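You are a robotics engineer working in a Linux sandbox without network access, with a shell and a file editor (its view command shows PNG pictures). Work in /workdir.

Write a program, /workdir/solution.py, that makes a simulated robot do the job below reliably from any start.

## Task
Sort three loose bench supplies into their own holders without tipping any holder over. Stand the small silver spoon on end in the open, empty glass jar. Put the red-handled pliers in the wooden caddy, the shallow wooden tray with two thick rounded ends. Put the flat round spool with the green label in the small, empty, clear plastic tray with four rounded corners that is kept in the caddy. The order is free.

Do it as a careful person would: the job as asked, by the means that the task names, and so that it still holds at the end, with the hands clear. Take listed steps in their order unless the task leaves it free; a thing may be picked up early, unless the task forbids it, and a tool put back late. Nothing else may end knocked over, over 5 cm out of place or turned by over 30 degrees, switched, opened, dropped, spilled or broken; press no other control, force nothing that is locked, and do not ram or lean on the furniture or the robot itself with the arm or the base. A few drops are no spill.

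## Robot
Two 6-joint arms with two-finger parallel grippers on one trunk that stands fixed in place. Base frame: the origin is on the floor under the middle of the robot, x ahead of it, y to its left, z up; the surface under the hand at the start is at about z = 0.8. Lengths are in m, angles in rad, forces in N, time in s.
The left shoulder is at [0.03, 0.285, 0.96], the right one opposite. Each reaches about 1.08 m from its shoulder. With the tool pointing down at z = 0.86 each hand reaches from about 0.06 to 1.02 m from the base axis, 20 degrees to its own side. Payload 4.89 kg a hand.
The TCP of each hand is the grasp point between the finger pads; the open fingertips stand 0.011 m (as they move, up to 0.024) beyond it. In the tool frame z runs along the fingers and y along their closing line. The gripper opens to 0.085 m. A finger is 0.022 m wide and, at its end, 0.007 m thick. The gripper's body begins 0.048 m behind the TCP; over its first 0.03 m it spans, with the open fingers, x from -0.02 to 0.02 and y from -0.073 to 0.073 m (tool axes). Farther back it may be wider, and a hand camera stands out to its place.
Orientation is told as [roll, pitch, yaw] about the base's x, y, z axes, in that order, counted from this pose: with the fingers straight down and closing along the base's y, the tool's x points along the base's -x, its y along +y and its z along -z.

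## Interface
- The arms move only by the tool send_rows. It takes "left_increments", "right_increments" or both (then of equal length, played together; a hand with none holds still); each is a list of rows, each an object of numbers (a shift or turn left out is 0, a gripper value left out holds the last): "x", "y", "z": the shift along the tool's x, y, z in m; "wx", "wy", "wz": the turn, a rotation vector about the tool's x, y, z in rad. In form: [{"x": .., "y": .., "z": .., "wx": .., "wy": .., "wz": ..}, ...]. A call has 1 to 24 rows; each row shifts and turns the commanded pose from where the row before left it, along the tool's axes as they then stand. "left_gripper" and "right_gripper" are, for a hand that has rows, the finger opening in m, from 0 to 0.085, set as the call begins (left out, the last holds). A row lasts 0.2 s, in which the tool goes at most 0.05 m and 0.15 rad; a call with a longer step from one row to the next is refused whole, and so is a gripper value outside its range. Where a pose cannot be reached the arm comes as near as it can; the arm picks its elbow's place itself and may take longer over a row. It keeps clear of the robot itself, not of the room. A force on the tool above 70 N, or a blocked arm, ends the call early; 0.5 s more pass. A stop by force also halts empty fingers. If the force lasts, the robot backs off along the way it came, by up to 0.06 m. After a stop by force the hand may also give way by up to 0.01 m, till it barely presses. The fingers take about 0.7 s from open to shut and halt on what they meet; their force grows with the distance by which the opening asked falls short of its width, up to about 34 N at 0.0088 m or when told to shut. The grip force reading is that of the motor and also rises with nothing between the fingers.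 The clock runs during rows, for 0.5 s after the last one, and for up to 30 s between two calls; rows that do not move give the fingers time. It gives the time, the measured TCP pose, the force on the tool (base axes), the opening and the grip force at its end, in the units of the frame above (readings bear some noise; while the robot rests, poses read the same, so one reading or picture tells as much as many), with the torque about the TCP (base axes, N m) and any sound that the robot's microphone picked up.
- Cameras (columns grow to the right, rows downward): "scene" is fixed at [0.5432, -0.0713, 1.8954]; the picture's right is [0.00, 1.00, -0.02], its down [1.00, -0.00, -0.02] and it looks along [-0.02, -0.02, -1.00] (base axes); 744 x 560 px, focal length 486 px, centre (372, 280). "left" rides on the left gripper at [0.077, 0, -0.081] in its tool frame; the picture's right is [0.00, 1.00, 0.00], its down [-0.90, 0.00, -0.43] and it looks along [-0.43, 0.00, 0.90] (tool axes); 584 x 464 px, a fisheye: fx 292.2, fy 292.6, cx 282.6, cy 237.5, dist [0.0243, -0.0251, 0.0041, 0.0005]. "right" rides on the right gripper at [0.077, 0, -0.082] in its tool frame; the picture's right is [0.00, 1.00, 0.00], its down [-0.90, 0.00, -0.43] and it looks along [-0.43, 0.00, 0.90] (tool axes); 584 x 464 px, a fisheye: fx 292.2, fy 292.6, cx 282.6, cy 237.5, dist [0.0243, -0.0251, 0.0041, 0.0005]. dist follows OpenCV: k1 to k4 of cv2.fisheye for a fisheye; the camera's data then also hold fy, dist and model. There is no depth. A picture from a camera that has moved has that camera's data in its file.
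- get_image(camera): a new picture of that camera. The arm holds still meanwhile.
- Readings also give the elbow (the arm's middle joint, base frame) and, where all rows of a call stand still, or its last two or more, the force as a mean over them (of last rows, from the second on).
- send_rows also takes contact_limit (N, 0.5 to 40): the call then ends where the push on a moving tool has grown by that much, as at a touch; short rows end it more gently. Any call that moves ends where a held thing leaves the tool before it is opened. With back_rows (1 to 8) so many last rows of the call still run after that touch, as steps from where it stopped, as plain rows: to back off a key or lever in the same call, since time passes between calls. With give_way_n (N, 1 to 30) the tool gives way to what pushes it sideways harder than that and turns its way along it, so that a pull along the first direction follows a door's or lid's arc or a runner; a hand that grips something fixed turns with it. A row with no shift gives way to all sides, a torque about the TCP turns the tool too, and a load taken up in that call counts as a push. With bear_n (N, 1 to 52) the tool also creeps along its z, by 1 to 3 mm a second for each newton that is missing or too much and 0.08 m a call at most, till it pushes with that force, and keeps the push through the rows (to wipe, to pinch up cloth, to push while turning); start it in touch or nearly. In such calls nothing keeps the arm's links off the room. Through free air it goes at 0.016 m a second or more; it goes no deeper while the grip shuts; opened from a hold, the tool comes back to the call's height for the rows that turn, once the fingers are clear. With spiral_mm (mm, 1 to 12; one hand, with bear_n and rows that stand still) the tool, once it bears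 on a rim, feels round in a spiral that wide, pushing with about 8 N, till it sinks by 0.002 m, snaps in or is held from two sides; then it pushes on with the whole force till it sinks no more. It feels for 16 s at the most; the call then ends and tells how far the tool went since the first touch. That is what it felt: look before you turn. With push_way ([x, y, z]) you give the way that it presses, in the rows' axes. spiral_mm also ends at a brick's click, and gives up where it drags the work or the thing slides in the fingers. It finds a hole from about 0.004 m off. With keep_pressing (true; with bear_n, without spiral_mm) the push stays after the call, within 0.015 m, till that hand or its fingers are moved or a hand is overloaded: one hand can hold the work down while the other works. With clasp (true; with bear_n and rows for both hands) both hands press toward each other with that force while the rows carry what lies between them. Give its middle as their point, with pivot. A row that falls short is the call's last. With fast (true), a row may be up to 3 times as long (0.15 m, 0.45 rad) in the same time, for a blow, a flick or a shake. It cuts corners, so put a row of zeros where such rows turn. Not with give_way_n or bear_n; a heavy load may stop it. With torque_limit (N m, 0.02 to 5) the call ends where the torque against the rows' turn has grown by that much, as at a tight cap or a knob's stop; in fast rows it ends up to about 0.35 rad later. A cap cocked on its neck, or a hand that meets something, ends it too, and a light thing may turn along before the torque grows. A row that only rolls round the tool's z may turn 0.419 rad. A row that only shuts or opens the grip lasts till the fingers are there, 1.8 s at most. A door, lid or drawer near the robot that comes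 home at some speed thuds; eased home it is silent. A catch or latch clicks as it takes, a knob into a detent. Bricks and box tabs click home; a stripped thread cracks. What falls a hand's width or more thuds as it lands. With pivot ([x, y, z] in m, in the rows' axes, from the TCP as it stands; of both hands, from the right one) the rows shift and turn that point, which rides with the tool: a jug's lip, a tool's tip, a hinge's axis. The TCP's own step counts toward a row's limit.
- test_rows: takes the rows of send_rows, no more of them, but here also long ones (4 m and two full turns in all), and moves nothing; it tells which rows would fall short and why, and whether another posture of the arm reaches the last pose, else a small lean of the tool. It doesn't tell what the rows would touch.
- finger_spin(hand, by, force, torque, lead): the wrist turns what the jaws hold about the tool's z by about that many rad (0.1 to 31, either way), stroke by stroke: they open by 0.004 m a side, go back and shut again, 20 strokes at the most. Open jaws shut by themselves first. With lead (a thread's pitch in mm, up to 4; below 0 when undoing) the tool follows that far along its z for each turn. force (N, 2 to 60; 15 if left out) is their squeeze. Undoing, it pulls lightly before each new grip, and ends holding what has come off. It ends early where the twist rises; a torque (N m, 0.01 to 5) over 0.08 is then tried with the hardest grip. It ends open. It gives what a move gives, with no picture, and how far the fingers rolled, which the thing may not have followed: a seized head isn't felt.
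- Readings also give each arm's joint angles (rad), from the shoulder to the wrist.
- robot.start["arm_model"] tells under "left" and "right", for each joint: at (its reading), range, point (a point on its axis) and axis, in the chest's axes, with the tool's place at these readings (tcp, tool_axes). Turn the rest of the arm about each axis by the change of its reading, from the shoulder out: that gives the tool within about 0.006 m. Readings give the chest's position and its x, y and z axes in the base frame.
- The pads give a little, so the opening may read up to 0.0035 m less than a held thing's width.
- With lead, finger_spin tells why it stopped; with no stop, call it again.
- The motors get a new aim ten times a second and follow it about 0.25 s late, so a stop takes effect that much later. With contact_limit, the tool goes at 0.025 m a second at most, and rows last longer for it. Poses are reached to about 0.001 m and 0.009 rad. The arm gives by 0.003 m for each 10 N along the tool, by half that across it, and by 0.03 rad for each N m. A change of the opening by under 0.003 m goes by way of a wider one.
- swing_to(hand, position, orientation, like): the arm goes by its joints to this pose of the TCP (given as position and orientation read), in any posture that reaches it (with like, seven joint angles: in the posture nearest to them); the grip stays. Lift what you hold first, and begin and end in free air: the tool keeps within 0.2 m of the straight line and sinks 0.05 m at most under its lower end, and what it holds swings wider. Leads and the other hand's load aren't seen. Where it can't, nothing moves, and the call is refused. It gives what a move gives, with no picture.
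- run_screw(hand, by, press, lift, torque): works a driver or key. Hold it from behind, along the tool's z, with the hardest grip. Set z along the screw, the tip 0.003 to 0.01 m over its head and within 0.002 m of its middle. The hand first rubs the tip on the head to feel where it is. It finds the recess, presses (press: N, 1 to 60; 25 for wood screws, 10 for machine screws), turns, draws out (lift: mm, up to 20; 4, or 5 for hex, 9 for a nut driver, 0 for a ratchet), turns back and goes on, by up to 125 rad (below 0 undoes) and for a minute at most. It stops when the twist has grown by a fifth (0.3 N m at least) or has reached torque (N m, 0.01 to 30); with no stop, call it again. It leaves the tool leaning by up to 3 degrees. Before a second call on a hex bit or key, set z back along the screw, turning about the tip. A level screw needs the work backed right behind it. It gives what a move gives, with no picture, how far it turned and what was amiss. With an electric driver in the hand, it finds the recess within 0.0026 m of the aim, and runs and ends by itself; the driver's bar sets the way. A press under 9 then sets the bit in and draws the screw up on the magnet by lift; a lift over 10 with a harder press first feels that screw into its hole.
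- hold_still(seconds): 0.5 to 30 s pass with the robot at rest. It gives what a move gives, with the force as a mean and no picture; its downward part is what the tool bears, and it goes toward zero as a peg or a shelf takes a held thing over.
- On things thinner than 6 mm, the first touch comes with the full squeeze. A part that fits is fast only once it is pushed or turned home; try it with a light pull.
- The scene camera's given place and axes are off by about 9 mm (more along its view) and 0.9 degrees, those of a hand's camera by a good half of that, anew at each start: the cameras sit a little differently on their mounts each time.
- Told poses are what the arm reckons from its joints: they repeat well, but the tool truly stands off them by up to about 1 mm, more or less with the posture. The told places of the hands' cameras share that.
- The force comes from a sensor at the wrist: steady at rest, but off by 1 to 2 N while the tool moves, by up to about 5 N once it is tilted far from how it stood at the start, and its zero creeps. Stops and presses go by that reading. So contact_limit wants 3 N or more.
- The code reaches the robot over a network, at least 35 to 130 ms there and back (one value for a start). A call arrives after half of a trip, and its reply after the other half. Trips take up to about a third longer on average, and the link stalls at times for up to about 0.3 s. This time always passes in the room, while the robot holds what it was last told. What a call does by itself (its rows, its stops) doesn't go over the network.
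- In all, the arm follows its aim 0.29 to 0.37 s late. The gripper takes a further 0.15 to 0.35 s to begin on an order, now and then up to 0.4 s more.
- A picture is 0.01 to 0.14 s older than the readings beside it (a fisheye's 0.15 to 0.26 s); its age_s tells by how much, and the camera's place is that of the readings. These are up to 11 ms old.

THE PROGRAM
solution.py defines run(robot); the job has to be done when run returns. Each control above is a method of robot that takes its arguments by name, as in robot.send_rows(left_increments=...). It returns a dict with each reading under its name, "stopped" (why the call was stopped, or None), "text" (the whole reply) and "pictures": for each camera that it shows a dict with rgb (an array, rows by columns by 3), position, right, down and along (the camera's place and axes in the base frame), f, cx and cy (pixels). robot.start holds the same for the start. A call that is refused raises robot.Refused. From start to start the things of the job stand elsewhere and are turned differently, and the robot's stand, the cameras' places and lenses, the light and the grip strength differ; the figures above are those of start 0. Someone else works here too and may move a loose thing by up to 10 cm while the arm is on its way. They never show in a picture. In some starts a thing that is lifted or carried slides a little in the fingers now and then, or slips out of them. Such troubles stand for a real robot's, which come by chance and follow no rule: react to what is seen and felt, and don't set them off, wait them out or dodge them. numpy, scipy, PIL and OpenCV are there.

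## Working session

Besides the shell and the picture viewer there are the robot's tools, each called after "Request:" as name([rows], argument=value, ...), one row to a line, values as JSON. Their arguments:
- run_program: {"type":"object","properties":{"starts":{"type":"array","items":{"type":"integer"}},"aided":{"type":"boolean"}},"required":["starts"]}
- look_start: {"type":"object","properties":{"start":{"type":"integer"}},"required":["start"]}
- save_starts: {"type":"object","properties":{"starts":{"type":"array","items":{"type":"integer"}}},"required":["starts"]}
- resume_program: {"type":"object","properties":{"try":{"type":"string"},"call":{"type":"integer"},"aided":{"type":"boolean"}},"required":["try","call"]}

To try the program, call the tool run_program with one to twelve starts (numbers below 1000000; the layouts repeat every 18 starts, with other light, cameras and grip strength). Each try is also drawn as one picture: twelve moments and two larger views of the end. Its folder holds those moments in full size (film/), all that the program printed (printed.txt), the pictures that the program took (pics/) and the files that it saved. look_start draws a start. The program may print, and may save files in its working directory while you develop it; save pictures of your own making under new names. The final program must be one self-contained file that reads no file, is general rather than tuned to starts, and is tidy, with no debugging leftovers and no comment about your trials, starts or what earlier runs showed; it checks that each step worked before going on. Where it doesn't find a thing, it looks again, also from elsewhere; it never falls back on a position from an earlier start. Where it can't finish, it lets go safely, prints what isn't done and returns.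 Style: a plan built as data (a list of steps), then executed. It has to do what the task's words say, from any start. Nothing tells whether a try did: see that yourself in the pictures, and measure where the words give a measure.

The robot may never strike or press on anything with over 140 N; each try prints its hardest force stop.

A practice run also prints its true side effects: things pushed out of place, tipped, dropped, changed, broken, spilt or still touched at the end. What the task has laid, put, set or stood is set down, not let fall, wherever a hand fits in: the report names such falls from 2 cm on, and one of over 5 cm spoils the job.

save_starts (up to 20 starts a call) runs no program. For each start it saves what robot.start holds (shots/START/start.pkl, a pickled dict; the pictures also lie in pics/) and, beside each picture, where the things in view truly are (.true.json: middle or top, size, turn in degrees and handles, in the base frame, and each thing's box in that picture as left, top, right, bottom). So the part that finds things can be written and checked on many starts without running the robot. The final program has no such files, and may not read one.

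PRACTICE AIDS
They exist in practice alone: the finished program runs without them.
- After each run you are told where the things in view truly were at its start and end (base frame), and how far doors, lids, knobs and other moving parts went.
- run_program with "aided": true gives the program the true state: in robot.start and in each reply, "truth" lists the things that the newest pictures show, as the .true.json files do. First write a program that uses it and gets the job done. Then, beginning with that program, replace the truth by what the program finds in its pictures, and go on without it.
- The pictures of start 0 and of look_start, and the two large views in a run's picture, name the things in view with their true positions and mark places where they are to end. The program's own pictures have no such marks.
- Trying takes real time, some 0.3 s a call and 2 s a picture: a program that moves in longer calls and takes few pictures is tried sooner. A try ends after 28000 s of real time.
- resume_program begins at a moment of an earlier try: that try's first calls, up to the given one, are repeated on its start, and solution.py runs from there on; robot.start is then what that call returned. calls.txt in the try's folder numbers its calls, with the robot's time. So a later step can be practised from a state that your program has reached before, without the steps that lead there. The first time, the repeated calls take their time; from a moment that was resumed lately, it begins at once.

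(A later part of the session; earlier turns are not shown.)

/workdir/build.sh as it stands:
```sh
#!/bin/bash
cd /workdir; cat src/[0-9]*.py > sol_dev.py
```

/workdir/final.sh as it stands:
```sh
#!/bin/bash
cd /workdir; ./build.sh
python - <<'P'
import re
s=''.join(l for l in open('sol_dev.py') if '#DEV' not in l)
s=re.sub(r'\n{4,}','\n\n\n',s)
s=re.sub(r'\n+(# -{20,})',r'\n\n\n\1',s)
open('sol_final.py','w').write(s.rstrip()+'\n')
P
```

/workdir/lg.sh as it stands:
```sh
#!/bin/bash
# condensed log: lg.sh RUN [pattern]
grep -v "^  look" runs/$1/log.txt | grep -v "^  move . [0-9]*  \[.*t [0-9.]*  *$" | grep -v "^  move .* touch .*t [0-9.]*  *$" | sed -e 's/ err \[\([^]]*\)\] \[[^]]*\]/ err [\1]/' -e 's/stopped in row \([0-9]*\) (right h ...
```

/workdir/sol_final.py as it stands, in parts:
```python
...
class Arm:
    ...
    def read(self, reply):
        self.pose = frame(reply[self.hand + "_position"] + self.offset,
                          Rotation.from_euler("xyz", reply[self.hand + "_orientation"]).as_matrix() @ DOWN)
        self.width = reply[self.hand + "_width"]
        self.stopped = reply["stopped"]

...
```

Request:
run_program(starts=[85,90,95,96,97,98,99,100,101,102,103,104], aided=true)

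```text
start 85: the program ran to its end; ended at 360 s after 207 calls; force stops 0; side effects: none; picture: runs/026_start85/film.png
truly, at the start (base frame, m): bead spoon middle [0.455, -0.148, 0.807], turned 0.0 degrees; empty bead jar middle [0.776, -0.208, 0.839], turned 160.0 degrees; pliers middle [1.024, -0.079, 0.808], turned 5.0 degrees; wooden caddy middle [0.571, 0.126, 0.828], turned 83.0 degrees; stretch cord spool middle [0.665, -0.187, 0.806], turned 121.0 degrees; clear spool tray middle [0.623, 0.038, 0.812], turned 83.0 degrees; cleaner lid middle [0.731, -0.35, 0.916], turned to -0.0 degrees (shut 0.0, open 100.0); ultrasonic cleaner plug middle [0.458, -0.3, 0.885], turned 90.0 degrees; beading wire spool middle [0.591, 0.109, 0.812], turned 32.0 degrees; spool plug middle [0.539, 0.085, 0.811], turned 90.0 degrees; tweezer leg middle [0.567, 0.217, 0.809], turned to -0.0 degrees (shut 0.0, open 2.0); bead reamer middle [0.616, 0.187, 0.81], turned 82.0 degrees; steel tweezers middle [0.572, 0.219, 0.806], turned 16.0 degrees; glue carton middle [0.651, 0.165, 0.818], turned 83.0 degrees; ultrasonic cleaner cord middle [0.546, -0.328, 0.811]; ultrasonic cleaner middle [0.747, -0.35, 0.855], turned 90.0 degrees
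truly, at the end (base frame, m): bead spoon middle [0.785, -0.212, 0.865], turned 153.0 degrees; empty bead jar middle [0.776, -0.208, 0.839], turned 160.0 degrees; pliers middle [0.511, 0.126, 0.813], turned -107.0 degrees; wooden caddy middle [0.571, 0.126, 0.828], turned 83.0 degrees; stretch cord spool middle [0.624, 0.036, 0.812], turned 67.0 degrees; clear spool tray middle [0.624, 0.037, 0.812], turned 83.0 degrees; ultrasonic cleaner plug middle [0.458, -0.3, 0.885], turned 90.0 degrees; cleaner lid middle [0.731, -0.35, 0.916], turned to -0.0 degrees (shut 0.0, open 100.0); needle case cap middle [0.679, -0.038, 0.818], turned 83.0 degrees; ultrasonic cleaner cord middle [0.546, -0.328, 0.811]; clear thread spool middle [0.546, 0.039, 0.81], turned 90.0 degrees; spool plug middle [0.539, 0.085, 0.811], turned 90.0 degrees; ultrasonic cleaner middle [0.747, -0.35, 0.855], turned 90.0 degrees; UV resin lamp plug middle [0.458, 0.61, 0.885], turned 90.0 degrees; beading wire spool middle [0.594, 0.109, 0.812], turned 31.0 degrees; cleaner start key middle [0.831, -0.35, 0.854], slid to -0.0 (shut 0.0, open 0.002)
truly, parts that move: cleaner lid turns from 0 (shut) to 100 (open) degrees: -0 at the start, -0 to -0 on the way, -0 at the end; tweezer leg turns from 0 (shut) to 2 (open) degrees: -0 at the start, -0 to -0 on the way, -0 at the end; cleaner start key slides from 0 (shut) to 2 (open) mm: -0 at the start, -0 to -0 on the way, -0 at the end
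put the pliers in the caddy: the fingers did not shut well on the pliers

start 90: the program ran to its end; ended at 447 s after 254 calls; force stops 0; side effects: none; picture: runs/026_start90/film.png
truly, at the start (base frame, m): bead spoon middle [0.499, -0.236, 0.807], turned -15.0 degrees; empty bead jar middle [0.64, -0.203, 0.839], turned 142.0 degrees; pliers middle [0.879, -0.19, 0.808], turned 176.0 degrees; wooden caddy middle [0.521, 0.126, 0.828], turned 83.0 degrees; stretch cord spool middle [0.447, -0.14, 0.806], turned 78.0 degrees; clear spool tray middle [0.573, 0.038, 0.812], turned 83.0 degrees; cleaner lid middle [0.681, -0.35, 0.916], turned to -0.0 degrees (shut 0.0, open 100.0); ultrasonic cleaner middle [0.697, -0.35, 0.855], turned 90.0 degrees; cleaner start key middle [0.781, -0.35, 0.854], slid to -0.0 (shut 0.0, open 0.002); beading wire spool middle [0.541, 0.109, 0.812], turned 32.0 degrees; spool plug middle [0.489, 0.085, 0.811], turned 90.0 degrees; clear thread spool middle [0.497, 0.038, 0.81], turned 90.0 degrees; glue carton middle [0.601, 0.165, 0.818], turned 83.0 degrees; small glue bottle middle [0.601, 0.173, 0.815], turned 160.0 degrees; bead reamer middle [0.566, 0.187, 0.81], turned 82.0 degrees; beaded bangle middle [0.66, -0.51, 0.804], turned 90.0 degrees
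truly, at the end (base frame, m): bead spoon middle [0.648, -0.21, 0.865], turned 141.0 degrees; empty bead jar middle [0.64, -0.203, 0.839], turned 142.0 degrees; pliers middle [0.456, 0.115, 0.813], turned -115.0 degrees; wooden caddy middle [0.521, 0.125, 0.828], turned 83.0 degrees; stretch cord spool middle [0.573, 0.037, 0.812], turned 164.0 degrees; clear spool tray middle [0.573, 0.038, 0.812], turned 83.0 degrees; ultrasonic cleaner plug middle [0.408, -0.3, 0.885], turned 90.0 degrees; cleaner lid middle [0.681, -0.35, 0.916], turned to -0.0 degrees (shut 0.0, open 100.0); needle case cap middle [0.628, -0.038, 0.818], turned 83.0 degrees; ultrasonic cleaner cord middle [0.496, -0.328, 0.811]; clear thread spool middle [0.496, 0.038, 0.81], turned 90.0 degrees; ultrasonic cleaner middle [0.697, -0.35, 0.855], turned 90.0 degrees; spool plug middle [0.492, 0.081, 0.811], turned 86.0 degrees; UV resin lamp plug middle [0.408, 0.61, 0.885], turned 90.0 degrees; beading wire spool middle [0.541, 0.109, 0.812], turned 32.0 degrees; cleaner start key middle [0.781, -0.35, 0.854], slid to -0.0 (shut 0.0, open 0.002)
truly, parts that move: cleaner lid turns from 0 (shut) to 100 (open) degrees: -0 at the start, -0 to -0 on the way, -0 at the end; cleaner start key slides from 0 (shut) to 2 (open) mm: -0 at the start, -0 to -0 on the way, -0 at the end; felt polishing wheel turns from -3600 (shut) to 3600 (open) degrees: -3600 at the start, -3600 to -3600 on the way, -3600 at the end; tweezer leg turns from 0 (shut) to 2 (open) degrees: -0 at the start, -0 to -0 on the way, -0 at the end
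put the pliers in the caddy: the fingers met something over the pliers
stand the spoon in the jar: the fingers met something over the spoon

start 95: the program ran to its end; ended at 343 s after 208 calls; force stops 0; side effects: none; picture: runs/026_start95/film.png
truly, at the start (base frame, m): bead spoon middle [0.333, -0.116, 0.807], turned 117.0 degrees; empty bead jar middle [0.597, -0.101, 0.839], turned -67.0 degrees; pliers middle [0.922, -0.078, 0.808], turned 168.0 degrees; wooden caddy middle [0.421, 0.226, 0.828], turned 83.0 degrees; stretch cord spool middle [0.471, -0.026, 0.806], turned 112.0 degrees; clear spool tray middle [0.473, 0.138, 0.812], turned 83.0 degrees; cleaner lid middle [0.581, -0.25, 0.916], turned to -0.0 degrees (shut 0.0, open 100.0); ultrasonic cleaner middle [0.597, -0.25, 0.855], turned 90.0 degrees; cleaner start key middle [0.681, -0.25, 0.854], slid to -0.0 (shut 0.0, open 0.002); ultrasonic cleaner plug middle [0.308, -0.2, 0.885], turned 90.0 degrees; ultrasonic cleaner cord middle [0.396, -0.228, 0.811]; glue carton middle [0.501, 0.265, 0.818], turned 83.0 degrees; bead reamer middle [0.466, 0.287, 0.81], turned 82.0 degrees; beading wire spool middle [0.441, 0.209, 0.812], turned 32.0 degrees; tweezer leg middle [0.417, 0.317, 0.809], turned to -0.0 degrees (shut 0.0, open 2.0); marked zip packet middle [0.594, 0.331, 0.817], turned 136.0 degrees
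truly, at the end (base frame, m): bead spoon middle [0.607, -0.103, 0.865], turned 167.0 degrees; empty bead jar middle [0.597, -0.101, 0.839], turned -67.0 degrees; pliers middle [0.355, 0.218, 0.813], turned -116.0 degrees; wooden caddy middle [0.42, 0.225, 0.828], turned 83.0 degrees; stretch cord spool middle [0.472, 0.138, 0.812], turned -12.0 degrees; clear spool tray middle [0.472, 0.137, 0.812], turned 83.0 degrees; cleaner lid middle [0.581, -0.25, 0.916], turned to -0.0 degrees (shut 0.0, open 100.0); ultrasonic cleaner middle [0.597, -0.25, 0.855], turned 90.0 degrees; cleaner start key middle [0.681, -0.25, 0.854], slid to -0.0 (shut 0.0, open 0.002); ultrasonic cleaner plug middle [0.308, -0.2, 0.885], turned 90.0 degrees; ultrasonic cleaner cord middle [0.396, -0.228, 0.811]; needle case cap middle [0.528, 0.061, 0.818], turned 83.0 degrees; beaded bangle middle [0.56, -0.41, 0.804], turned 90.0 degrees; silver cuff middle [0.828, -0.185, 0.816], turned 0.0 degrees; beaded bangle middle [0.47, -0.41, 0.804], turned 90.0 degrees; water jug middle [0.73, -0.43, 0.872], turned -180.0 degrees
truly, parts that move: cleaner lid turns from 0 (shut) to 100 (open) degrees: -0 at the start, -0 to -0 on the way, -0 at the end; cleaner start key slides from 0 (shut) to 2 (open) mm: -0 at the start, -0 to -0 on the way, -0 at the end; tweezer leg turns from 0 (shut) to 2 (open) degrees: -0 at the start, -0 to -0 on the way, -0 at the end

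start 96: the program ran to its end; ended at 412 s after 251 calls; force stops 0; side effects: none; picture: runs/026_start96/film.png
truly, at the start (base frame, m): bead spoon middle [0.48, -0.1, 0.807], turned 90.0 degrees; empty bead jar middle [0.646, -0.158, 0.839], turned 33.0 degrees; pliers middle [0.966, -0.103, 0.808], turned 146.0 degrees; wooden caddy middle [0.571, 0.176, 0.828], turned 83.0 degrees; stretch cord spool middle [0.554, -0.146, 0.806], turned -100.0 degrees; clear spool tray middle [0.623, 0.088, 0.812], turned 83.0 degrees; ultrasonic cleaner plug middle [0.458, -0.25, 0.885], turned 90.0 degrees; cleaner lid middle [0.731, -0.3, 0.916], turned to -0.0 degrees (shut 0.0, open 100.0); ultrasonic cleaner cord middle [0.546, -0.278, 0.811]; spool plug middle [0.539, 0.135, 0.811], turned 90.0 degrees; clear thread spool middle [0.547, 0.088, 0.81], turned 90.0 degrees; beading wire spool middle [0.591, 0.159, 0.812], turned 32.0 degrees; ultrasonic cleaner middle [0.747, -0.3, 0.855], turned 90.0 degrees; tweezer leg middle [0.567, 0.267, 0.809], turned to -0.0 degrees (shut 0.0, open 2.0); steel tweezers middle [0.572, 0.268, 0.806], turned 16.0 degrees; bead reamer middle [0.616, 0.237, 0.81], turned 82.0 degrees
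truly, at the end (base frame, m): bead spoon middle [0.657, -0.172, 0.872], turned 127.0 degrees; empty bead jar middle [0.646, -0.158, 0.839], turned 33.0 degrees; pliers middle [0.505, 0.166, 0.813], turned -107.0 degrees; wooden caddy middle [0.571, 0.175, 0.828], turned 83.0 degrees; stretch cord spool middle [0.622, 0.089, 0.812], turned -106.0 degrees; clear spool tray middle [0.623, 0.088, 0.812], turned 83.0 degrees; ultrasonic cleaner plug middle [0.458, -0.25, 0.885], turned 90.0 degrees; cleaner lid middle [0.731, -0.3, 0.916], turned to -0.0 degrees (shut 0.0, open 100.0); ultrasonic cleaner cord middle [0.546, -0.278, 0.811]; needle case cap middle [0.678, 0.012, 0.818], turned 83.0 degrees; ultrasonic cleaner middle [0.747, -0.3, 0.855], turned 90.0 degrees; clear thread spool middle [0.546, 0.088, 0.81], turned 90.0 degrees; cleaner start key middle [0.831, -0.3, 0.854], slid to -0.0 (shut 0.0, open 0.002); spool plug middle [0.539, 0.135, 0.811], turned 90.0 degrees; UV resin lamp plug middle [0.458, 0.66, 0.885], turned 90.0 degrees; beading wire spool middle [0.591, 0.159, 0.812], turned 32.0 degrees
truly, parts that move: cleaner lid turns from 0 (shut) to 100 (open) degrees: -0 at the start, -0 to -0 on the way, -0 at the end; tweezer leg turns from 0 (shut) to 2 (open) degrees: -0 at the start, -0 to -0 on the way, -0 at the end; cleaner start key slides from 0 (shut) to 2 (open) mm: -0 at the start, -0 to -0 on the way, -0 at the end

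start 97: the program ran to its end; ended at 307 s after 185 calls; force stops 0; side effects: none; picture: runs/026_start97/film.png
truly, at the start (base frame, m): bead spoon middle [0.444, -0.172, 0.807], turned 162.0 degrees; empty bead jar middle [0.57, -0.136, 0.839], turned -161.0 degrees; pliers middle [0.964, -0.155, 0.808], turned 139.0 degrees; wooden caddy middle [0.521, 0.126, 0.828], turned 83.0 degrees; stretch cord spool middle [0.739, -0.186, 0.806], turned -40.0 degrees; clear spool tray middle [0.573, 0.038, 0.812], turned 83.0 degrees; ultrasonic cleaner plug middle [0.408, -0.3, 0.885], turned 90.0 degrees; glue carton middle [0.601, 0.165, 0.818], turned 83.0 degrees; beading wire spool middle [0.541, 0.109, 0.812], turned 32.0 degrees; bead reamer middle [0.566, 0.187, 0.81], turned 82.0 degrees; spool plug middle [0.489, 0.085, 0.811], turned 90.0 degrees; tweezer leg middle [0.517, 0.217, 0.809], turned to -0.0 degrees (shut 0.0, open 2.0); cleaner lid middle [0.681, -0.35, 0.916], turned to -0.0 degrees (shut 0.0, open 100.0); steel tweezers middle [0.522, 0.218, 0.806], turned 16.0 degrees; clear thread spool middle [0.497, 0.038, 0.81], turned 90.0 degrees; marked zip packet middle [0.694, 0.231, 0.817], turned 136.0 degrees
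truly, at the end (base frame, m): bead spoon middle [0.571, -0.126, 0.865], turned -96.0 degrees; empty bead jar middle [0.57, -0.136, 0.839], turned -161.0 degrees; pliers middle [0.454, 0.112, 0.813], turned -102.0 degrees; wooden caddy middle [0.52, 0.125, 0.828], turned 83.0 degrees; stretch cord spool middle [0.572, 0.038, 0.812], turned -104.0 degrees; clear spool tray middle [0.573, 0.037, 0.812], turned 83.0 degrees; ultrasonic cleaner plug middle [0.408, -0.3, 0.885], turned 90.0 degrees; cleaner lid middle [0.681, -0.35, 0.916], turned to -0.0 degrees (shut 0.0, open 100.0); needle case cap middle [0.628, -0.038, 0.818], turned 83.0 degrees; ultrasonic cleaner cord middle [0.496, -0.328, 0.811]; clear thread spool middle [0.496, 0.038, 0.81], turned 90.0 degrees; ultrasonic cleaner middle [0.697, -0.35, 0.855], turned 90.0 degrees; spool plug middle [0.489, 0.085, 0.811], turned 90.0 degrees; beading wire spool middle [0.541, 0.109, 0.812], turned 32.0 degrees; UV resin lamp plug middle [0.408, 0.61, 0.885], turned 90.0 degrees; cleaner start key middle [0.781, -0.35, 0.854], slid to -0.0 (shut 0.0, open 0.002)
truly, parts that move: tweezer leg turns from 0 (shut) to 2 (open) degrees: -0 at the start, -0 to -0 on the way, -0 at the end; cleaner lid turns from 0 (shut) to 100 (open) degrees: -0 at the start, -0 to -0 on the way, -0 at the end; cleaner start key slides from 0 (shut) to 2 (open) mm: -0 at the start, -0 to -0 on the way, -0 at the end

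start 98: the program ran to its end; ended at 338 s after 207 calls; force stops 0; side effects: none; picture: runs/026_start98/film.png
truly, at the start (base frame, m): bead spoon middle [0.499, -0.239, 0.807], turned 87.0 degrees; empty bead jar middle [0.788, -0.228, 0.839], turned 0.0 degrees; pliers middle [0.876, -0.135, 0.808], turned 174.0 degrees; wooden caddy middle [0.571, 0.076, 0.828], turned 83.0 degrees; stretch cord spool middle [0.603, -0.217, 0.806], turned -20.0 degrees; clear spool tray middle [0.623, -0.012, 0.812], turned 83.0 degrees; cleaner lid middle [0.731, -0.4, 0.916], turned to -0.0 degrees (shut 0.0, open 100.0); ultrasonic cleaner plug middle [0.458, -0.35, 0.885], turned 90.0 degrees; ultrasonic cleaner middle [0.747, -0.4, 0.855], turned 90.0 degrees; cleaner start key middle [0.831, -0.4, 0.854], slid to -0.0 (shut 0.0, open 0.002); ultrasonic cleaner cord middle [0.546, -0.378, 0.811]; beaded bangle middle [0.62, -0.56, 0.804], turned 90.0 degrees; tweezer leg middle [0.567, 0.167, 0.809], turned to -0.0 degrees (shut 0.0, open 2.0); beaded bangle middle [0.71, -0.56, 0.804], turned 90.0 degrees; steel tweezers middle [0.572, 0.169, 0.806], turned 16.0 degrees; bead reamer middle [0.616, 0.137, 0.81], turned 82.0 degrees
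truly, at the end (base frame, m): bead spoon middle [0.798, -0.232, 0.865], turned 157.0 degrees; empty bead jar middle [0.788, -0.228, 0.839], turned 0.0 degrees; pliers middle [0.514, 0.099, 0.813], turned -95.0 degrees; wooden caddy middle [0.571, 0.076, 0.828], turned 83.0 degrees; stretch cord spool middle [0.623, -0.011, 0.812], turned -83.0 degrees; clear spool tray middle [0.623, -0.012, 0.812], turned 83.0 degrees; ultrasonic cleaner plug middle [0.458, -0.35, 0.885], turned 90.0 degrees; needle case cap middle [0.679, -0.088, 0.818], turned 83.0 degrees; clear thread spool middle [0.547, -0.011, 0.81], turned 90.0 degrees; spool plug middle [0.539, 0.035, 0.811], turned 90.0 degrees; beading wire spool middle [0.591, 0.059, 0.812], turned 32.0 degrees; cleaner lid middle [0.731, -0.4, 0.916], turned to -0.0 degrees (shut 0.0, open 100.0); ultrasonic cleaner cord middle [0.546, -0.378, 0.811]; UV resin lamp plug middle [0.458, 0.56, 0.885], turned 90.0 degrees; glue carton middle [0.651, 0.115, 0.818], turned 83.0 degrees; bead reamer middle [0.616, 0.137, 0.81], turned 82.0 degrees
truly, parts that move: cleaner lid turns from 0 (shut) to 100 (open) degrees: -0 at the start, -0 to -0 on the way, -0 at the end; cleaner start key slides from 0 (shut) to 2 (open) mm: -0 at the start, -0 to -0 on the way, -0 at the end; tweezer leg turns from 0 (shut) to 2 (open) degrees: -0 at the start, -0 to 1.3 on the way, 0 at the end

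start 99: the program ran to its end; ended at 346 s after 213 calls; force stops 0; side effects: none; picture: runs/026_start99/film.png
truly, at the start (base frame, m): bead spoon middle [0.433, -0.107, 0.807], turned 98.0 degrees; empty bead jar middle [0.563, -0.197, 0.839], turned 51.0 degrees; pliers middle [0.835, -0.077, 0.808], turned -13.0 degrees; wooden caddy middle [0.571, 0.176, 0.828], turned 83.0 degrees; stretch cord spool middle [0.58, -0.1, 0.806], turned 90.0 degrees; clear spool tray middle [0.623, 0.088, 0.812], turned 83.0 degrees; ultrasonic cleaner plug middle [0.458, -0.25, 0.885], turned 90.0 degrees; ultrasonic cleaner cord middle [0.546, -0.278, 0.811]; cleaner lid middle [0.731, -0.3, 0.916], turned to -0.0 degrees (shut 0.0, open 100.0); glue carton middle [0.651, 0.215, 0.818], turned 83.0 degrees; bead reamer middle [0.616, 0.237, 0.81], turned 82.0 degrees; beading wire spool middle [0.591, 0.159, 0.812], turned 32.0 degrees; tweezer leg middle [0.567, 0.267, 0.809], turned to -0.0 degrees (shut 0.0, open 2.0); steel tweezers middle [0.572, 0.268, 0.806], turned 16.0 degrees; spool plug middle [0.539, 0.135, 0.811], turned 90.0 degrees; clear thread spool middle [0.547, 0.088, 0.81], turned 90.0 degrees
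truly, at the end (base frame, m): bead spoon middle [0.565, -0.215, 0.872], turned 96.0 degrees; empty bead jar middle [0.563, -0.197, 0.839], turned 51.0 degrees; pliers middle [0.499, 0.164, 0.813], turned -107.0 degrees; wooden caddy middle [0.57, 0.175, 0.828], turned 83.0 degrees; stretch cord spool middle [0.622, 0.088, 0.812], turned -6.0 degrees; clear spool tray middle [0.622, 0.087, 0.812], turned 83.0 degrees; ultrasonic cleaner plug middle [0.458, -0.25, 0.885], turned 90.0 degrees; cleaner lid middle [0.731, -0.3, 0.916], turned to -0.0 degrees (shut 0.0, open 100.0); ultrasonic cleaner cord middle [0.546, -0.278, 0.811]; needle case cap middle [0.678, 0.01, 0.818], turned 83.0 degrees; ultrasonic cleaner middle [0.747, -0.3, 0.855], turned 90.0 degrees; clear thread spool middle [0.546, 0.088, 0.81], turned 90.0 degrees; cleaner start key middle [0.831, -0.3, 0.854], slid to -0.0 (shut 0.0, open 0.002); spool plug middle [0.539, 0.135, 0.811], turned 90.0 degrees; UV resin lamp plug middle [0.458, 0.66, 0.885], turned 90.0 degrees; beading wire spool middle [0.591, 0.159, 0.812], turned 32.0 degrees
truly, parts that move: cleaner lid turns from 0 (shut) to 100 (open) degrees: -0 at the start, -0 to -0 on the way, -0 at the end; tweezer leg turns from 0 (shut) to 2 (open) degrees: -0 at the start, -0 to -0 on the way, -0 at the end; cleaner start key slides from 0 (shut) to 2 (open) mm: -0 at the start, -0 to -0 on the way, -0 at the end

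start 100: the program ran to its end; ended at 421 s after 243 calls; force stops 0; side effects: none; picture: runs/026_start100/film.png
truly, at the start (base frame, m): bead spoon middle [0.331, -0.139, 0.807], turned -60.0 degrees; empty bead jar middle [0.613, -0.164, 0.839], turned -93.0 degrees; pliers middle [0.619, -0.062, 0.808], turned -6.0 degrees; wooden caddy middle [0.371, 0.176, 0.828], turned 83.0 degrees; stretch cord spool middle [0.491, -0.158, 0.806], turned 46.0 degrees; clear spool tray middle [0.423, 0.088, 0.812], turned 83.0 degrees; cleaner lid middle [0.531, -0.3, 0.916], turned to -0.0 degrees (shut 0.0, open 100.0); ultrasonic cleaner middle [0.547, -0.3, 0.855], turned 90.0 degrees; cleaner start key middle [0.631, -0.3, 0.854], slid to -0.0 (shut 0.0, open 0.002); ultrasonic cleaner plug middle [0.258, -0.25, 0.885], turned 90.0 degrees; glue carton middle [0.451, 0.215, 0.818], turned 83.0 degrees; marked zip packet middle [0.544, 0.281, 0.817], turned 136.0 degrees; small glue bottle middle [0.451, 0.223, 0.815], turned 160.0 degrees; leaf charm middle [0.572, 0.204, 0.812], turned 94.0 degrees; ultrasonic cleaner cord middle [0.346, -0.278, 0.811]; tangle of findings middle [0.569, 0.229, 0.807], turned 90.0 degrees
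truly, at the end (base frame, m): bead spoon middle [0.619, -0.173, 0.865], turned 130.0 degrees; empty bead jar middle [0.613, -0.164, 0.839], turned -94.0 degrees; pliers middle [0.313, 0.199, 0.813], turned -101.0 degrees; wooden caddy middle [0.371, 0.176, 0.828], turned 83.0 degrees; stretch cord spool middle [0.423, 0.088, 0.812], turned -30.0 degrees; clear spool tray middle [0.423, 0.088, 0.812], turned 83.0 degrees; cleaner lid middle [0.531, -0.3, 0.916], turned to -0.0 degrees (shut 0.0, open 100.0); cleaner start key middle [0.631, -0.3, 0.854], slid to -0.0 (shut 0.0, open 0.002); ultrasonic cleaner middle [0.547, -0.3, 0.855], turned 90.0 degrees; needle case cap middle [0.479, 0.012, 0.818], turned 83.0 degrees; ultrasonic cleaner plug middle [0.258, -0.25, 0.885], turned 90.0 degrees; silver cuff middle [0.778, -0.235, 0.816], turned 0.0 degrees; ultrasonic cleaner cord middle [0.346, -0.278, 0.811]; long packet of beads middle [0.697, 0.039, 0.803], turned 93.0 degrees; repair tray middle [0.8, -0.3, 0.807], turned 90.0 degrees; UV lamp start key middle [0.53, 0.695, 0.892], slid to -0.0 (shut 0.0, open 0.002)
truly, parts that move: cleaner lid turns from 0 (shut) to 100 (open) degrees: -0 at the start, -0 to -0 on the way, -0 at the end; cleaner start key slides from 0 (shut) to 2 (open) mm: -0 at the start, -0 to -0 on the way, -0 at the end; UV lamp start key slides from 0 (shut) to 2 (open) mm: -0 at the start, -0 to -0 on the way, -0 at the end; tweezer leg turns from 0 (shut) to 2 (open) degrees: -0 at the start, -0 to 0.8 on the way, 0.1 at the end
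put the spool in the clear tray: no spool between the fingers
put the pliers in the caddy: the pliers slipped out of the fingers
stand the spoon in the jar: the spoon slipped out of the fingers

start 101: the program ran to its end; ended at 320 s after 187 calls; force stops 0; side effects: none; picture: runs/026_start101/film.png
truly, at the start (base frame, m): bead spoon middle [0.482, -0.23, 0.807], turned -165.0 degrees; empty bead jar middle [0.661, -0.222, 0.839], turned -110.0 degrees; pliers middle [0.775, -0.145, 0.808], turned 79.0 degrees; wooden caddy middle [0.521, 0.126, 0.828], turned 83.0 degrees; stretch cord spool middle [0.439, -0.137, 0.806], turned 36.0 degrees; clear spool tray middle [0.573, 0.038, 0.812], turned 83.0 degrees; cleaner lid middle [0.681, -0.35, 0.916], turned to -0.0 degrees (shut 0.0, open 100.0); ultrasonic cleaner middle [0.697, -0.35, 0.855], turned 90.0 degrees; cleaner start key middle [0.781, -0.35, 0.854], slid to -0.0 (shut 0.0, open 0.002); ultrasonic cleaner plug middle [0.408, -0.3, 0.885], turned 90.0 degrees; ultrasonic cleaner cord middle [0.496, -0.328, 0.811]; beaded bangle middle [0.57, -0.51, 0.804], turned 90.0 degrees; beaded bangle middle [0.66, -0.51, 0.804], turned 90.0 degrees; water jug middle [0.83, -0.53, 0.872], turned -180.0 degrees; spool plug middle [0.489, 0.085, 0.811], turned 90.0 degrees; clear thread spool middle [0.496, 0.039, 0.81], turned 90.0 degrees
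truly, at the end (base frame, m): bead spoon middle [0.653, -0.229, 0.865], turned 45.0 degrees; empty bead jar middle [0.661, -0.222, 0.839], turned -110.0 degrees; pliers middle [0.46, 0.15, 0.813], turned -98.0 degrees; wooden caddy middle [0.521, 0.126, 0.828], turned 83.0 degrees; stretch cord spool middle [0.571, 0.038, 0.812], turned -61.0 degrees; clear spool tray middle [0.573, 0.038, 0.812], turned 83.0 degrees; ultrasonic cleaner plug middle [0.408, -0.3, 0.885], turned 90.0 degrees; cleaner lid middle [0.681, -0.35, 0.916], turned to -0.0 degrees (shut 0.0, open 100.0); needle case cap middle [0.629, -0.038, 0.818], turned 83.0 degrees; ultrasonic cleaner cord middle [0.496, -0.328, 0.811]; clear thread spool middle [0.496, 0.039, 0.81], turned 90.0 degrees; ultrasonic cleaner middle [0.697, -0.35, 0.855], turned 90.0 degrees; spool plug middle [0.489, 0.085, 0.811], turned 90.0 degrees; beading wire spool middle [0.541, 0.109, 0.812], turned 32.0 degrees; UV resin lamp plug middle [0.408, 0.61, 0.885], turned 90.0 degrees; cleaner start key middle [0.781, -0.35, 0.854], slid to -0.0 (shut 0.0, open 0.002)
truly, parts that move: cleaner lid turns from 0 (shut) to 100 (open) degrees: -0 at the start, -0 to -0 on the way, -0 at the end; cleaner start key slides from 0 (shut) to 2 (open) mm: -0 at the start, -0 to -0 on the way, -0 at the end; felt polishing wheel turns from -3600 (shut) to 3600 (open) degrees: -3600 at the start, -3600 to -3600 on the way, -3600 at the end; tweezer leg turns from 0 (shut) to 2 (open) degrees: -0 at the start, -0 to 1.1 on the way, 0 at the end

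start 102: the program ran to its end; ended at 357 s after 207 calls; force stops 0; side effects: none; picture: runs/026_start102/film.png
truly, at the start (base frame, m): bead spoon middle [0.43, -0.1, 0.807], turned 90.0 degrees; empty bead jar middle [0.627, -0.093, 0.839], turned -68.0 degrees; pliers middle [0.832, -0.027, 0.808], turned -176.0 degrees; wooden caddy middle [0.521, 0.176, 0.828], turned 83.0 degrees; stretch cord spool middle [0.516, -0.172, 0.806], turned -108.0 degrees; clear spool tray middle [0.573, 0.088, 0.812], turned 83.0 degrees; ultrasonic cleaner plug middle [0.408, -0.25, 0.885], turned 90.0 degrees; cleaner lid middle [0.681, -0.3, 0.916], turned to -0.0 degrees (shut 0.0, open 100.0); tweezer leg middle [0.517, 0.267, 0.809], turned to -0.0 degrees (shut 0.0, open 2.0); glue carton middle [0.601, 0.215, 0.818], turned 83.0 degrees; bead reamer middle [0.566, 0.237, 0.81], turned 82.0 degrees; beading wire spool middle [0.541, 0.159, 0.812], turned 32.0 degrees; steel tweezers middle [0.522, 0.268, 0.806], turned 16.0 degrees; spool plug middle [0.489, 0.135, 0.811], turned 90.0 degrees; clear thread spool middle [0.497, 0.088, 0.81], turned 90.0 degrees; ultrasonic cleaner cord middle [0.496, -0.278, 0.811]
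truly, at the end (base frame, m): bead spoon middle [0.643, -0.101, 0.872], turned 155.0 degrees; empty bead jar middle [0.627, -0.093, 0.839], turned -68.0 degrees; pliers middle [0.459, 0.2, 0.813], turned -91.0 degrees; wooden caddy middle [0.521, 0.175, 0.828], turned 83.0 degrees; stretch cord spool middle [0.573, 0.09, 0.812], turned 141.0 degrees; clear spool tray middle [0.573, 0.088, 0.812], turned 84.0 degrees; cleaner lid middle [0.681, -0.3, 0.916], turned to -0.0 degrees (shut 0.0, open 100.0); ultrasonic cleaner plug middle [0.408, -0.25, 0.885], turned 90.0 degrees; ultrasonic cleaner cord middle [0.496, -0.278, 0.811]; needle case cap middle [0.629, 0.012, 0.818], turned 83.0 degrees; ultrasonic cleaner middle [0.697, -0.3, 0.855], turned 90.0 degrees; cleaner start key middle [0.781, -0.3, 0.854], slid to -0.0 (shut 0.0, open 0.002); clear thread spool middle [0.496, 0.088, 0.81], turned 90.0 degrees; UV resin lamp plug middle [0.408, 0.66, 0.885], turned 90.0 degrees; spool plug middle [0.489, 0.135, 0.811], turned 90.0 degrees; beading wire spool middle [0.541, 0.159, 0.812], turned 32.0 degrees
truly, parts that move: cleaner lid turns from 0 (shut) to 100 (open) degrees: -0 at the start, -0 to -0 on the way, -0 at the end; tweezer leg turns from 0 (shut) to 2 (open) degrees: -0 at the start, -0 to 0.2 on the way, -0 at the end; cleaner start key slides from 0 (shut) to 2 (open) mm: -0 at the start, -0 to -0 on the way, -0 at the end

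start 103: the program ran to its end; ended at 409 s after 229 calls; force stops 0; side effects: none; picture: runs/026_start103/film.png
truly, at the start (base frame, m): bead spoon middle [0.455, -0.148, 0.807], turned 0.0 degrees; empty bead jar middle [0.776, -0.208, 0.839], turned 160.0 degrees; pliers middle [1.024, -0.079, 0.808], turned 5.0 degrees; wooden caddy middle [0.571, 0.126, 0.828], turned 83.0 degrees; stretch cord spool middle [0.665, -0.187, 0.806], turned 121.0 degrees; clear spool tray middle [0.623, 0.038, 0.812], turned 83.0 degrees; cleaner lid middle [0.731, -0.35, 0.916], turned to -0.0 degrees (shut 0.0, open 100.0); ultrasonic cleaner plug middle [0.458, -0.3, 0.885], turned 90.0 degrees; tweezer leg middle [0.567, 0.217, 0.809], turned to -0.0 degrees (shut 0.0, open 2.0); steel tweezers middle [0.572, 0.219, 0.806], turned 16.0 degrees; bead reamer middle [0.616, 0.187, 0.81], turned 82.0 degrees; beading wire spool middle [0.591, 0.109, 0.812], turned 32.0 degrees; glue carton middle [0.651, 0.165, 0.818], turned 83.0 degrees; spool plug middle [0.539, 0.085, 0.811], turned 90.0 degrees; ultrasonic cleaner cord middle [0.546, -0.328, 0.811]; ultrasonic cleaner middle [0.747, -0.35, 0.855], turned 90.0 degrees
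truly, at the end (base frame, m): bead spoon middle [0.786, -0.21, 0.865], turned 165.0 degrees; empty bead jar middle [0.776, -0.208, 0.839], turned 160.0 degrees; pliers middle [0.507, 0.12, 0.813], turned -106.0 degrees; wooden caddy middle [0.571, 0.125, 0.828], turned 83.0 degrees; stretch cord spool middle [0.623, 0.038, 0.812], turned -19.0 degrees; clear spool tray middle [0.623, 0.038, 0.812], turned 83.0 degrees; ultrasonic cleaner plug middle [0.458, -0.3, 0.885], turned 90.0 degrees; cleaner lid middle [0.731, -0.35, 0.916], turned to -0.0 degrees (shut 0.0, open 100.0); needle case cap middle [0.678, -0.038, 0.818], turned 83.0 degrees; ultrasonic cleaner cord middle [0.546, -0.328, 0.811]; clear thread spool middle [0.546, 0.038, 0.81], turned 90.0 degrees; spool plug middle [0.539, 0.085, 0.811], turned 90.0 degrees; ultrasonic cleaner middle [0.747, -0.35, 0.855], turned 90.0 degrees; UV resin lamp plug middle [0.458, 0.61, 0.885], turned 90.0 degrees; beading wire spool middle [0.591, 0.109, 0.812], turned 32.0 degrees; cleaner start key middle [0.831, -0.35, 0.854], slid to -0.0 (shut 0.0, open 0.002)
truly, parts that move: cleaner lid turns from 0 (shut) to 100 (open) degrees: -0 at the start, -0 to -0 on the way, -0 at the end; tweezer leg turns from 0 (shut) to 2 (open) degrees: -0 at the start, -0 to -0 on the way, -0 at the end; cleaner start key slides from 0 (shut) to 2 (open) mm: -0 at the start, -0 to -0 on the way, -0 at the end; felt polishing wheel turns from -3600 (shut) to 3600 (open) degrees: -3600 at the start, -3600 to -3600 on the way, -3600 at the end
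put the pliers in the caddy: the fingers did not shut well on the pliers
put the pliers in the caddy: no pliers between the fingers

start 104: the program ran to its end; ended at 376 s after 228 calls; force stops 0; side effects: none; picture: runs/026_start104/film.png
truly, at the start (base frame, m): bead spoon middle [0.48, -0.15, 0.807], turned 90.0 degrees; empty bead jar middle [0.699, -0.13, 0.839], turned -179.0 degrees; pliers middle [0.945, -0.112, 0.808], turned -29.0 degrees; wooden caddy middle [0.571, 0.126, 0.828], turned 83.0 degrees; stretch cord spool middle [0.612, -0.162, 0.806], turned -152.0 degrees; clear spool tray middle [0.623, 0.038, 0.812], turned 83.0 degrees; cleaner lid middle [0.731, -0.35, 0.916], turned to -0.0 degrees (shut 0.0, open 100.0); ultrasonic cleaner plug middle [0.458, -0.3, 0.885], turned 90.0 degrees; ultrasonic cleaner middle [0.747, -0.35, 0.855], turned 90.0 degrees; ultrasonic cleaner cord middle [0.546, -0.328, 0.811]; cleaner start key middle [0.831, -0.35, 0.854], slid to -0.0 (shut 0.0, open 0.002); tweezer leg middle [0.567, 0.217, 0.809], turned to -0.0 degrees (shut 0.0, open 2.0); steel tweezers middle [0.572, 0.218, 0.806], turned 16.0 degrees; bead reamer middle [0.616, 0.187, 0.81], turned 82.0 degrees; glue carton middle [0.651, 0.165, 0.818], turned 83.0 degrees; beading wire spool middle [0.591, 0.109, 0.812], turned 32.0 degrees
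truly, at the end (base frame, m): bead spoon middle [0.693, -0.121, 0.865], turned -54.0 degrees; empty bead jar middle [0.699, -0.13, 0.839], turned -179.0 degrees; pliers middle [0.509, 0.141, 0.813], turned -106.0 degrees; wooden caddy middle [0.57, 0.124, 0.828], turned 83.0 degrees; stretch cord spool middle [0.622, 0.037, 0.812], turned 145.0 degrees; clear spool tray middle [0.622, 0.037, 0.812], turned 83.0 degrees; ultrasonic cleaner plug middle [0.458, -0.3, 0.885], turned 90.0 degrees; cleaner lid middle [0.731, -0.35, 0.916], turned to -0.0 degrees (shut 0.0, open 100.0); needle case cap middle [0.678, -0.039, 0.818], turned 83.0 degrees; ultrasonic cleaner cord middle [0.546, -0.328, 0.811]; clear thread spool middle [0.546, 0.037, 0.81], turned 90.0 degrees; spool plug middle [0.538, 0.084, 0.811], turned 90.0 degrees; ultrasonic cleaner middle [0.747, -0.35, 0.855], turned 90.0 degrees; UV resin lamp plug middle [0.458, 0.61, 0.885], turned 90.0 degrees; beading wire spool middle [0.59, 0.108, 0.812], turned 32.0 degrees; cleaner start key middle [0.831, -0.35, 0.854], slid to -0.0 (shut 0.0, open 0.002)
truly, parts that move: cleaner lid turns from 0 (shut) to 100 (open) degrees: -0 at the start, -0 to -0 on the way, -0 at the end; cleaner start key slides from 0 (shut) to 2 (open) mm: -0 at the start, -0 to -0 on the way, -0 at the end; tweezer leg turns from 0 (shut) to 2 (open) degrees: -0 at the start, -0 to -0 on the way, 0 at the end
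```

```bash
cd /workdir && md5sum solution.py sol_dev.py && for r in 85 90 95 96 97 98 99 100 101 102 103 104; do echo "-- $r: $(grep -c 'lift True' runs/026_start$r/log.txt) up, $(grep -c 'lift False' runs/026_start$r/log.txt) back, aside $(grep -c '^ aside' runs/026_start$r/log.txt), push $(grep -c '^ push' runs/026_start$r/log.txt)"; done; ./lg.sh 026_start103 | sed -n '/== fetch ..pliers/,/== lay_pliers/p' | head -50; ./lg.sh 026_start90 | grep -B8 -A3 '^!!' | head -50
```

```text
ffaeeef131b4929709fc0494e4845da9  solution.py
ffaeeef131b4929709fc0494e4845da9  sol_dev.py
-- 85: 3 up, 0 back, aside 0, push 0
-- 90: 3 up, 1 back, aside 1, push 0
-- 95: 4 up, 0 back, aside 1, push 0
-- 96: 4 up, 0 back, aside 1, push 0
-- 97: 3 up, 0 back, aside 0, push 0
-- 98: 4 up, 0 back, aside 1, push 0
-- 99: 4 up, 0 back, aside 1, push 0
-- 100: 5 up, 0 back, aside 0, push 0
-- 101: 3 up, 0 back, aside 0, push 0
-- 102: 4 up, 0 back, aside 1, push 0
-- 103: 3 up, 0 back, aside 0, push 0
-- 104: 3 up, 0 back, aside 0, push 0
== fetch ['pliers', 'caddy']
 grasp options 36 direct 12.4 any 6.9
 grasp pliers 7.0 [-43.6 0 23.4] [180 20 180.] 0.072 True
 find pliers 1 [(0.51, '[1025.9 -70.1 800.] [0 0 5.5]')] [0.51, 0.47, 0.23, 0.22, 0.21] moved 3.1
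 bottom 0.4 [6.5 0.3 0.] [0 0 -0.5]
 grip 0 -> 0.0549 25.4 F [-3.7, 1.4, 10.9] t 187.1 
 rise 0.0053
 grip 0.072 -> 0.072 0.0 F [0.0, 0.0, -1.8] t 189.6 
!! the fingers did not shut well on the pliers
== fetch ['pliers', 'caddy']
 TRUE pliers (1.024, -0.077, 0.808) 4.0 1 (0.798, 0.817) in tool [1 -7 199.]
 find pliers 2 [(0.51, '[1027.6 -68.4 800.] [0 0 4.]')] [0.51, 0.24, 0.23, 0.21] moved 3.7
 grasp options 32 direct 14.4 any 6.9
 grasp pliers 6.0 [-23.8 0.4 23.8] [180 -30 -6.] 0.071 True
 find pliers 1 [(0.5, '[1024.3 -69 800.] [0 0 4.2]')] [0.5, 0.46, 0.23, 0.18, 0.18] moved 3.5
 TRUE pliers (0.944, -0.122, 0.808) -29.0 1 (0.798, 0.817) in tool [-56 54 -15.]
 bottom 0.02 [-1.9 6.2 0.] [0 0 -2.6]
!! no pliers between the fingers
== fetch ['pliers', 'caddy']
 find pliers 2 [(0.24, '[946.7 -114.4 800.] [0 0 -29.7]')] [0.24, 0.2, 0.2, 0.2] moved 132.4
 gaping 0.44 [952.8 -109 800.] [0 0 -35.1]
 grip 0 -> 0.0483 25.4 F [-0.3, -1.1, 1.2] t 254.9 
 grip 0.071 -> 0.0717 0.1 F [-0.4, -0.1, -2.2] t 256.2 
 grasp options 42 direct 7.4 any 2.7
 grasp pliers 2.5 [0.1 0 24.1] [180 -20 -0.] 0.068 True
 TRUE pliers (0.95, -0.118, 0.808) -36.0 1 (0.798, 0.817) in tool [-3 9 86.]
 find pliers 1 [(0.53, '[952.4 -110.1 800.] [0 0 -36.8]')] [0.53, 0.49, 0.24, 0.19, 0.18] moved 3.7
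 bottom 0.4 [1.2 0.5 0.] [0 0 1.6]
 grip 0 -> 0.0495 25.2 F [-0.7, -0.9, -1.2] t 279.3 
 rise 0.0003
 TRUE pliers (0.949, -0.118, 0.808) -36.0 1 (0.798, 0.817) in tool [-3 9 16.]
 taken [0 -0.6 -0.] [0 0 1.]
 lift True
 TRUE pliers (0.95, -0.118, 0.855) -36.0 1 (0.846, 0.864) in tool [-3 9 17.]
 held pliers 0.33 0.46 change [4.1 -0.4 -11.] [0.7 -22.8 -1.5]
== lay_pliers ['pliers', 'caddy']
 seated 0.62 [0.5 0.1 -0.8] [0 1.1 -0.]
 seated 0.72 [0.6 -1.5 0.7] [1.7 -0.7 0.]
 check spool [572.3 38.2 806.7] [1.7 -0.7 0.] True
== fetch ['pliers', 'caddy']
 grasp options 88 direct 12.5 any 7.1
 grasp pliers 3.9 [2 0 21.7] [180 0 -12.] 0.059 True
 find pliers 1 [(0.56, '[880.6 -195.6 800.] [0 0 175.4]')] [0.56, 0.52, 0.27, 0.24, 0.22] moved 3.4
 move r 9 touch [0.8779 -0.1954 0.8294] err [0.4 0.5 1.7] w 0.0592 F [0.3, 0.3, 0.7] t 197.1 TOUCH
!! the fingers met something over the pliers
== fetch ['pliers', 'caddy']
 TRUE pliers (0.869, -0.129, 0.808) -159.0 1 (0.798, 0.817) in tool [6 67 149.]
 find pliers 2 [(0.27, '[875.3 -154.2 800.] [0 0 174.2]')] [0.27, 0.25, 0.2, 0.2] moved 44.6
--
 TRUE pliers (0.456, 0.115, 0.813) -115.0 1 (0.803, 0.822) in tool [24 5 139.]
 rating 0.52 [-18.9 56.7 8.5] [1.3 -1.7 160.7]
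 check pliers [461.7 113.3 808.5] [1.3 -1.7 -115.8] True
== fetch ['spoon', 'jar']
 grasp options 403 direct 26.7 any 14.8
 grasp spoon 5.7 [-25.7 0.1 26.7] [180 -12 -4.] 0.024 True
 find spoon 1 [(0.53, '[498.4 -235.4 800.] [0 0 -14.8]')] [0.53, 0.49, 0.31, 0.31, 0.3, 0.29, 0.24, 0.23] moved 2.9
 move r 9 touch [0.4734 -0.2276 0.8345] err [0.3 -0.1 2.] w 0.0239 F [1.3, 0.6, -1.0] t 292.9 TOUCH
!! the fingers met something over the spoon
== fetch ['spoon', 'jar']
 propped 0.34 [538.9 -50.7 796.9] [24.7 -0.5 -6.7] level 0.31
 propped 0.31 [513 -52 802.3] [23.7 2.9 -3.2] level 0.28
```

```bash
cd /workdir && ./final.sh && cp sol_final.py solution.py && cp sol_final.py sol_v26.py && wc -l solution.py && awk 'length>120' solution.py; grep -n "dbg\|dump(\|truth\|open(\|pickle\|DEV" solution.py; cat /tmp/mock.py | head -50; timeout 550 python /tmp/mock.py 2>&1 | tail -20
```

```text
1677 solution.py
import sys,pickle,numpy as np,time
sys.path.insert(0,'/workdir')
import sol_final as S
from scipy.spatial.transform import Rotation
class Robot:
    class Refused(Exception): pass
    def __init__(s):
        s.start=pickle.load(open('/workdir/shots/3/start.pkl','rb')); s.n=0; s.low=9
        s.pose={h:S.frame(s.start[h+'_position'],Rotation.from_euler('xyz',s.start[h+'_orientation']).as_matrix()@S.DOWN) for h in('left','right')}; s.w={'left':.085,'right':.085}
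    def reply(s):
        s.n+=1; r={'stopped':None}
        for h,p in s.pose.items():
            r[h+'_position']=p[:3,3].copy(); r[h+'_orientation']=Rotation.from_matrix(p[:3,:3]@S.DOWN.T).as_euler('xyz'); r[h+'_width']=s.w[h]
        return r
    def send_rows(s,**k):
        for h in s.pose:
            for row in k.get(h+'_increments',[]):
                s.pose[h]=s.pose[h]@S.frame([row.get(a,0) for a in 'xyz'],S.turn([row.get('w'+a,0) for a in 'xyz'])); s.low=min(s.low,s.pose[h][2,3])
            s.w[h]=k.get(h+'_gripper',s.w[h])
        return s.reply()
    def hold_still(s,seconds): return s.reply()
    def get_image(s,camera):
        p=dict(s.start['pictures'][camera]); c=s.pose[camera]@S.CAMERA
        p.update(rgb=np.uint8(np.random.default_rng(s.n).normal(150,3,p['rgb'].shape)),position=c[:3,3],right=c[:3,0],down=c[:3,1],along=c[:3,2])
        return dict(s.reply(),pictures={camera:p})
r=Robot(); t=time.time(); S.run(r); print(r.n,'calls',round(time.time()-t),'s lowest',r.low)
survey the bench: the views share too few features to calibrate the camera
survey the bench: the views share too few features to calibrate the camera
find the jar, so as to keep clear of it: no jar in sight
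look into the caddy: no caddy in sight
put the spool in the clear tray: no caddy in sight
put the pliers in the caddy: no caddy in sight
stand the spoon in the jar: no jar in sight
put the spool in the clear tray: no caddy in sight
put the pliers in the caddy: no caddy in sight
stand the spoon in the jar: no jar in sight
Not done: survey the bench (the views share too few features to calibrate the camera).
Not done: find the jar, so as to keep clear of it (no jar in sight).
Not done: look into the caddy (no caddy in sight).
Not done: put the spool in the clear tray (no caddy in sight).
Not done: put the pliers in the caddy (no caddy in sight).
Not done: stand the spoon in the jar (no jar in sight).
819 calls 92 s lowest 0.9213738605890546
```

```bash
cd /workdir && ./final.sh && python - <<'P'
import ast,collections,re
s=open('sol_final.py').read(); t=ast.parse(s)
names=collections.Counter(re.findall(r'[A-Za-z_]\w*',s))
defs=set()
for n in ast.walk(t):
    if isinstance(n,(ast.FunctionDef,ast.ClassDef)): defs.add(n.name)
    if isinstance(n,ast.Name) and isinstance(n.ctx,ast.Store): defs.add(n.id)
    if isinstance(n,ast.Attribute) and isinstance(n.ctx,ast.Store): defs.add(n.attr)
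    if isinstance(n,(ast.Import,ast.ImportFrom)):
        for a in n.names: defs.add(a.asname or a.name)
print("used once:",[d for d in defs if names[d]<2])
# unused locals
for f in ast.walk(t):
    if isinstance(f,ast.FunctionDef):
        st={n.id for n in ast.walk(f) if isinstance(n,ast.Name) and isinstance(n.ctx,ast.Store)}|{a.arg for a in f.args.args}
        ld={n.id for n in ast.walk(f) if isinstance(n,ast.Name) and isinstance(n.ctx,ast.Load)}
        u=st-ld-{'_','self'}
        if u: print(f.name,u)
P
grep -n "#" sol_final.py | cut -c1-170
```

```text
used once: []
edge {'b'}
other_hue {'b'}
redder {'b'}
greener {'b'}
tinted {'b'}
yellower {'b'}
check_pliers {'caddy'}
21:DOWN = np.diag([-1.0, 1.0, -1.0])       # tool axes at orientation [0, 0, 0]
86:# ---------------------------------------------------------------- the arm
88:CAMERA = frame([0.0769, 0, -0.0815], turn([0, rad(-25.5), 0]) @ turn(UP * np.pi / 2))     # in the tool frame
95:    OUTWARD = 0.25      # turned farther to the right, the shoulder's housing stands out over the bench
173:        self.offset = np.zeros(3)       # what the readings lack to agree with the camera's place
218:# ---------------------------------------------------------------- pictures
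373:# ---------------------------------------------------------------- what stands in the way
453:# ---------------------------------------------------------------- finding a shape in pictures
454:# A cue tests three colours in a row (a, b, c; logarithms) at many places of a thing.
609:# ---------------------------------------------------------------- the things (lengths in mm)
610:# A thing's frame lies in the surface that it rests on; x runs toward the bowl or the jaws.
615:    rough: list         # cues that answer from some way off
617:    least: float        # the rating from which it counts as found
618:    prisms: list        # its body, as outlines with heights
619:    turns: np.ndarray   # the headings to try
777:    if thing is SPOON:      # its bowl alone fits either way round
788:# ---------------------------------------------------------------- ways to take and to put
792:DEEPEST_HOLD = 0.005        # with the fingertips farther below it, the spool would fall too far into the tray
793:RETRY, BLOCKED = 4, np.inf      # costs
1081:# ---------------------------------------------------------------- the work
1083:# Camera places over the bench: x, y, z, and the camera's side and the pitch in degrees.
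1095:LOOKOUTS = {TRAY: (0.065, 0, 0.085), JAR: (0.035, 0.05, 0.15)}   # in the tool frame
1098:SEAT_SEARCH = [(0, 0), (0, 0.0018), (0, -0.0018), (0.0025, 0), (-0.0025, 0), (0, 0)]     # in the tray's axes
1112:        self.points = np.zeros((0, 3))      # on edges that belong to none of the things
1114:        self.lost = set()                   # things that are not where they were last seen
1115:        self.placed = set()                 # things that have been let into their holders
1116:        self.tried = []                     # poses that the hand has tried, each with the cost of trying it again
1117:        self.bare = []                      # places of the bench where something has lain
1118:        self.thing = self.grasp = None      # what the hand holds, and how
1119:        self.sight = None                   # the pose in the tool frame in which it appears to the camera
1120:        self.missed = False                 # whether the fingers last shut on nothing
1122:    # ------------------------------------------------------------ looking
1275:    # ------------------------------------------------------------ moving
1327:    # ------------------------------------------------------------ steps
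1628:# ---------------------------------------------------------------- the plan
1645:    *SORTING,       # the second time, what is in its holder is only checked
```

```bash
cd /workdir && md5sum solution.py sol_final.py sol_v26.py
```

```text
926cdf93c90a3e8927a716826c8c529f  solution.py
926cdf93c90a3e8927a716826c8c529f  sol_final.py
926cdf93c90a3e8927a716826c8c529f  sol_v26.py
```

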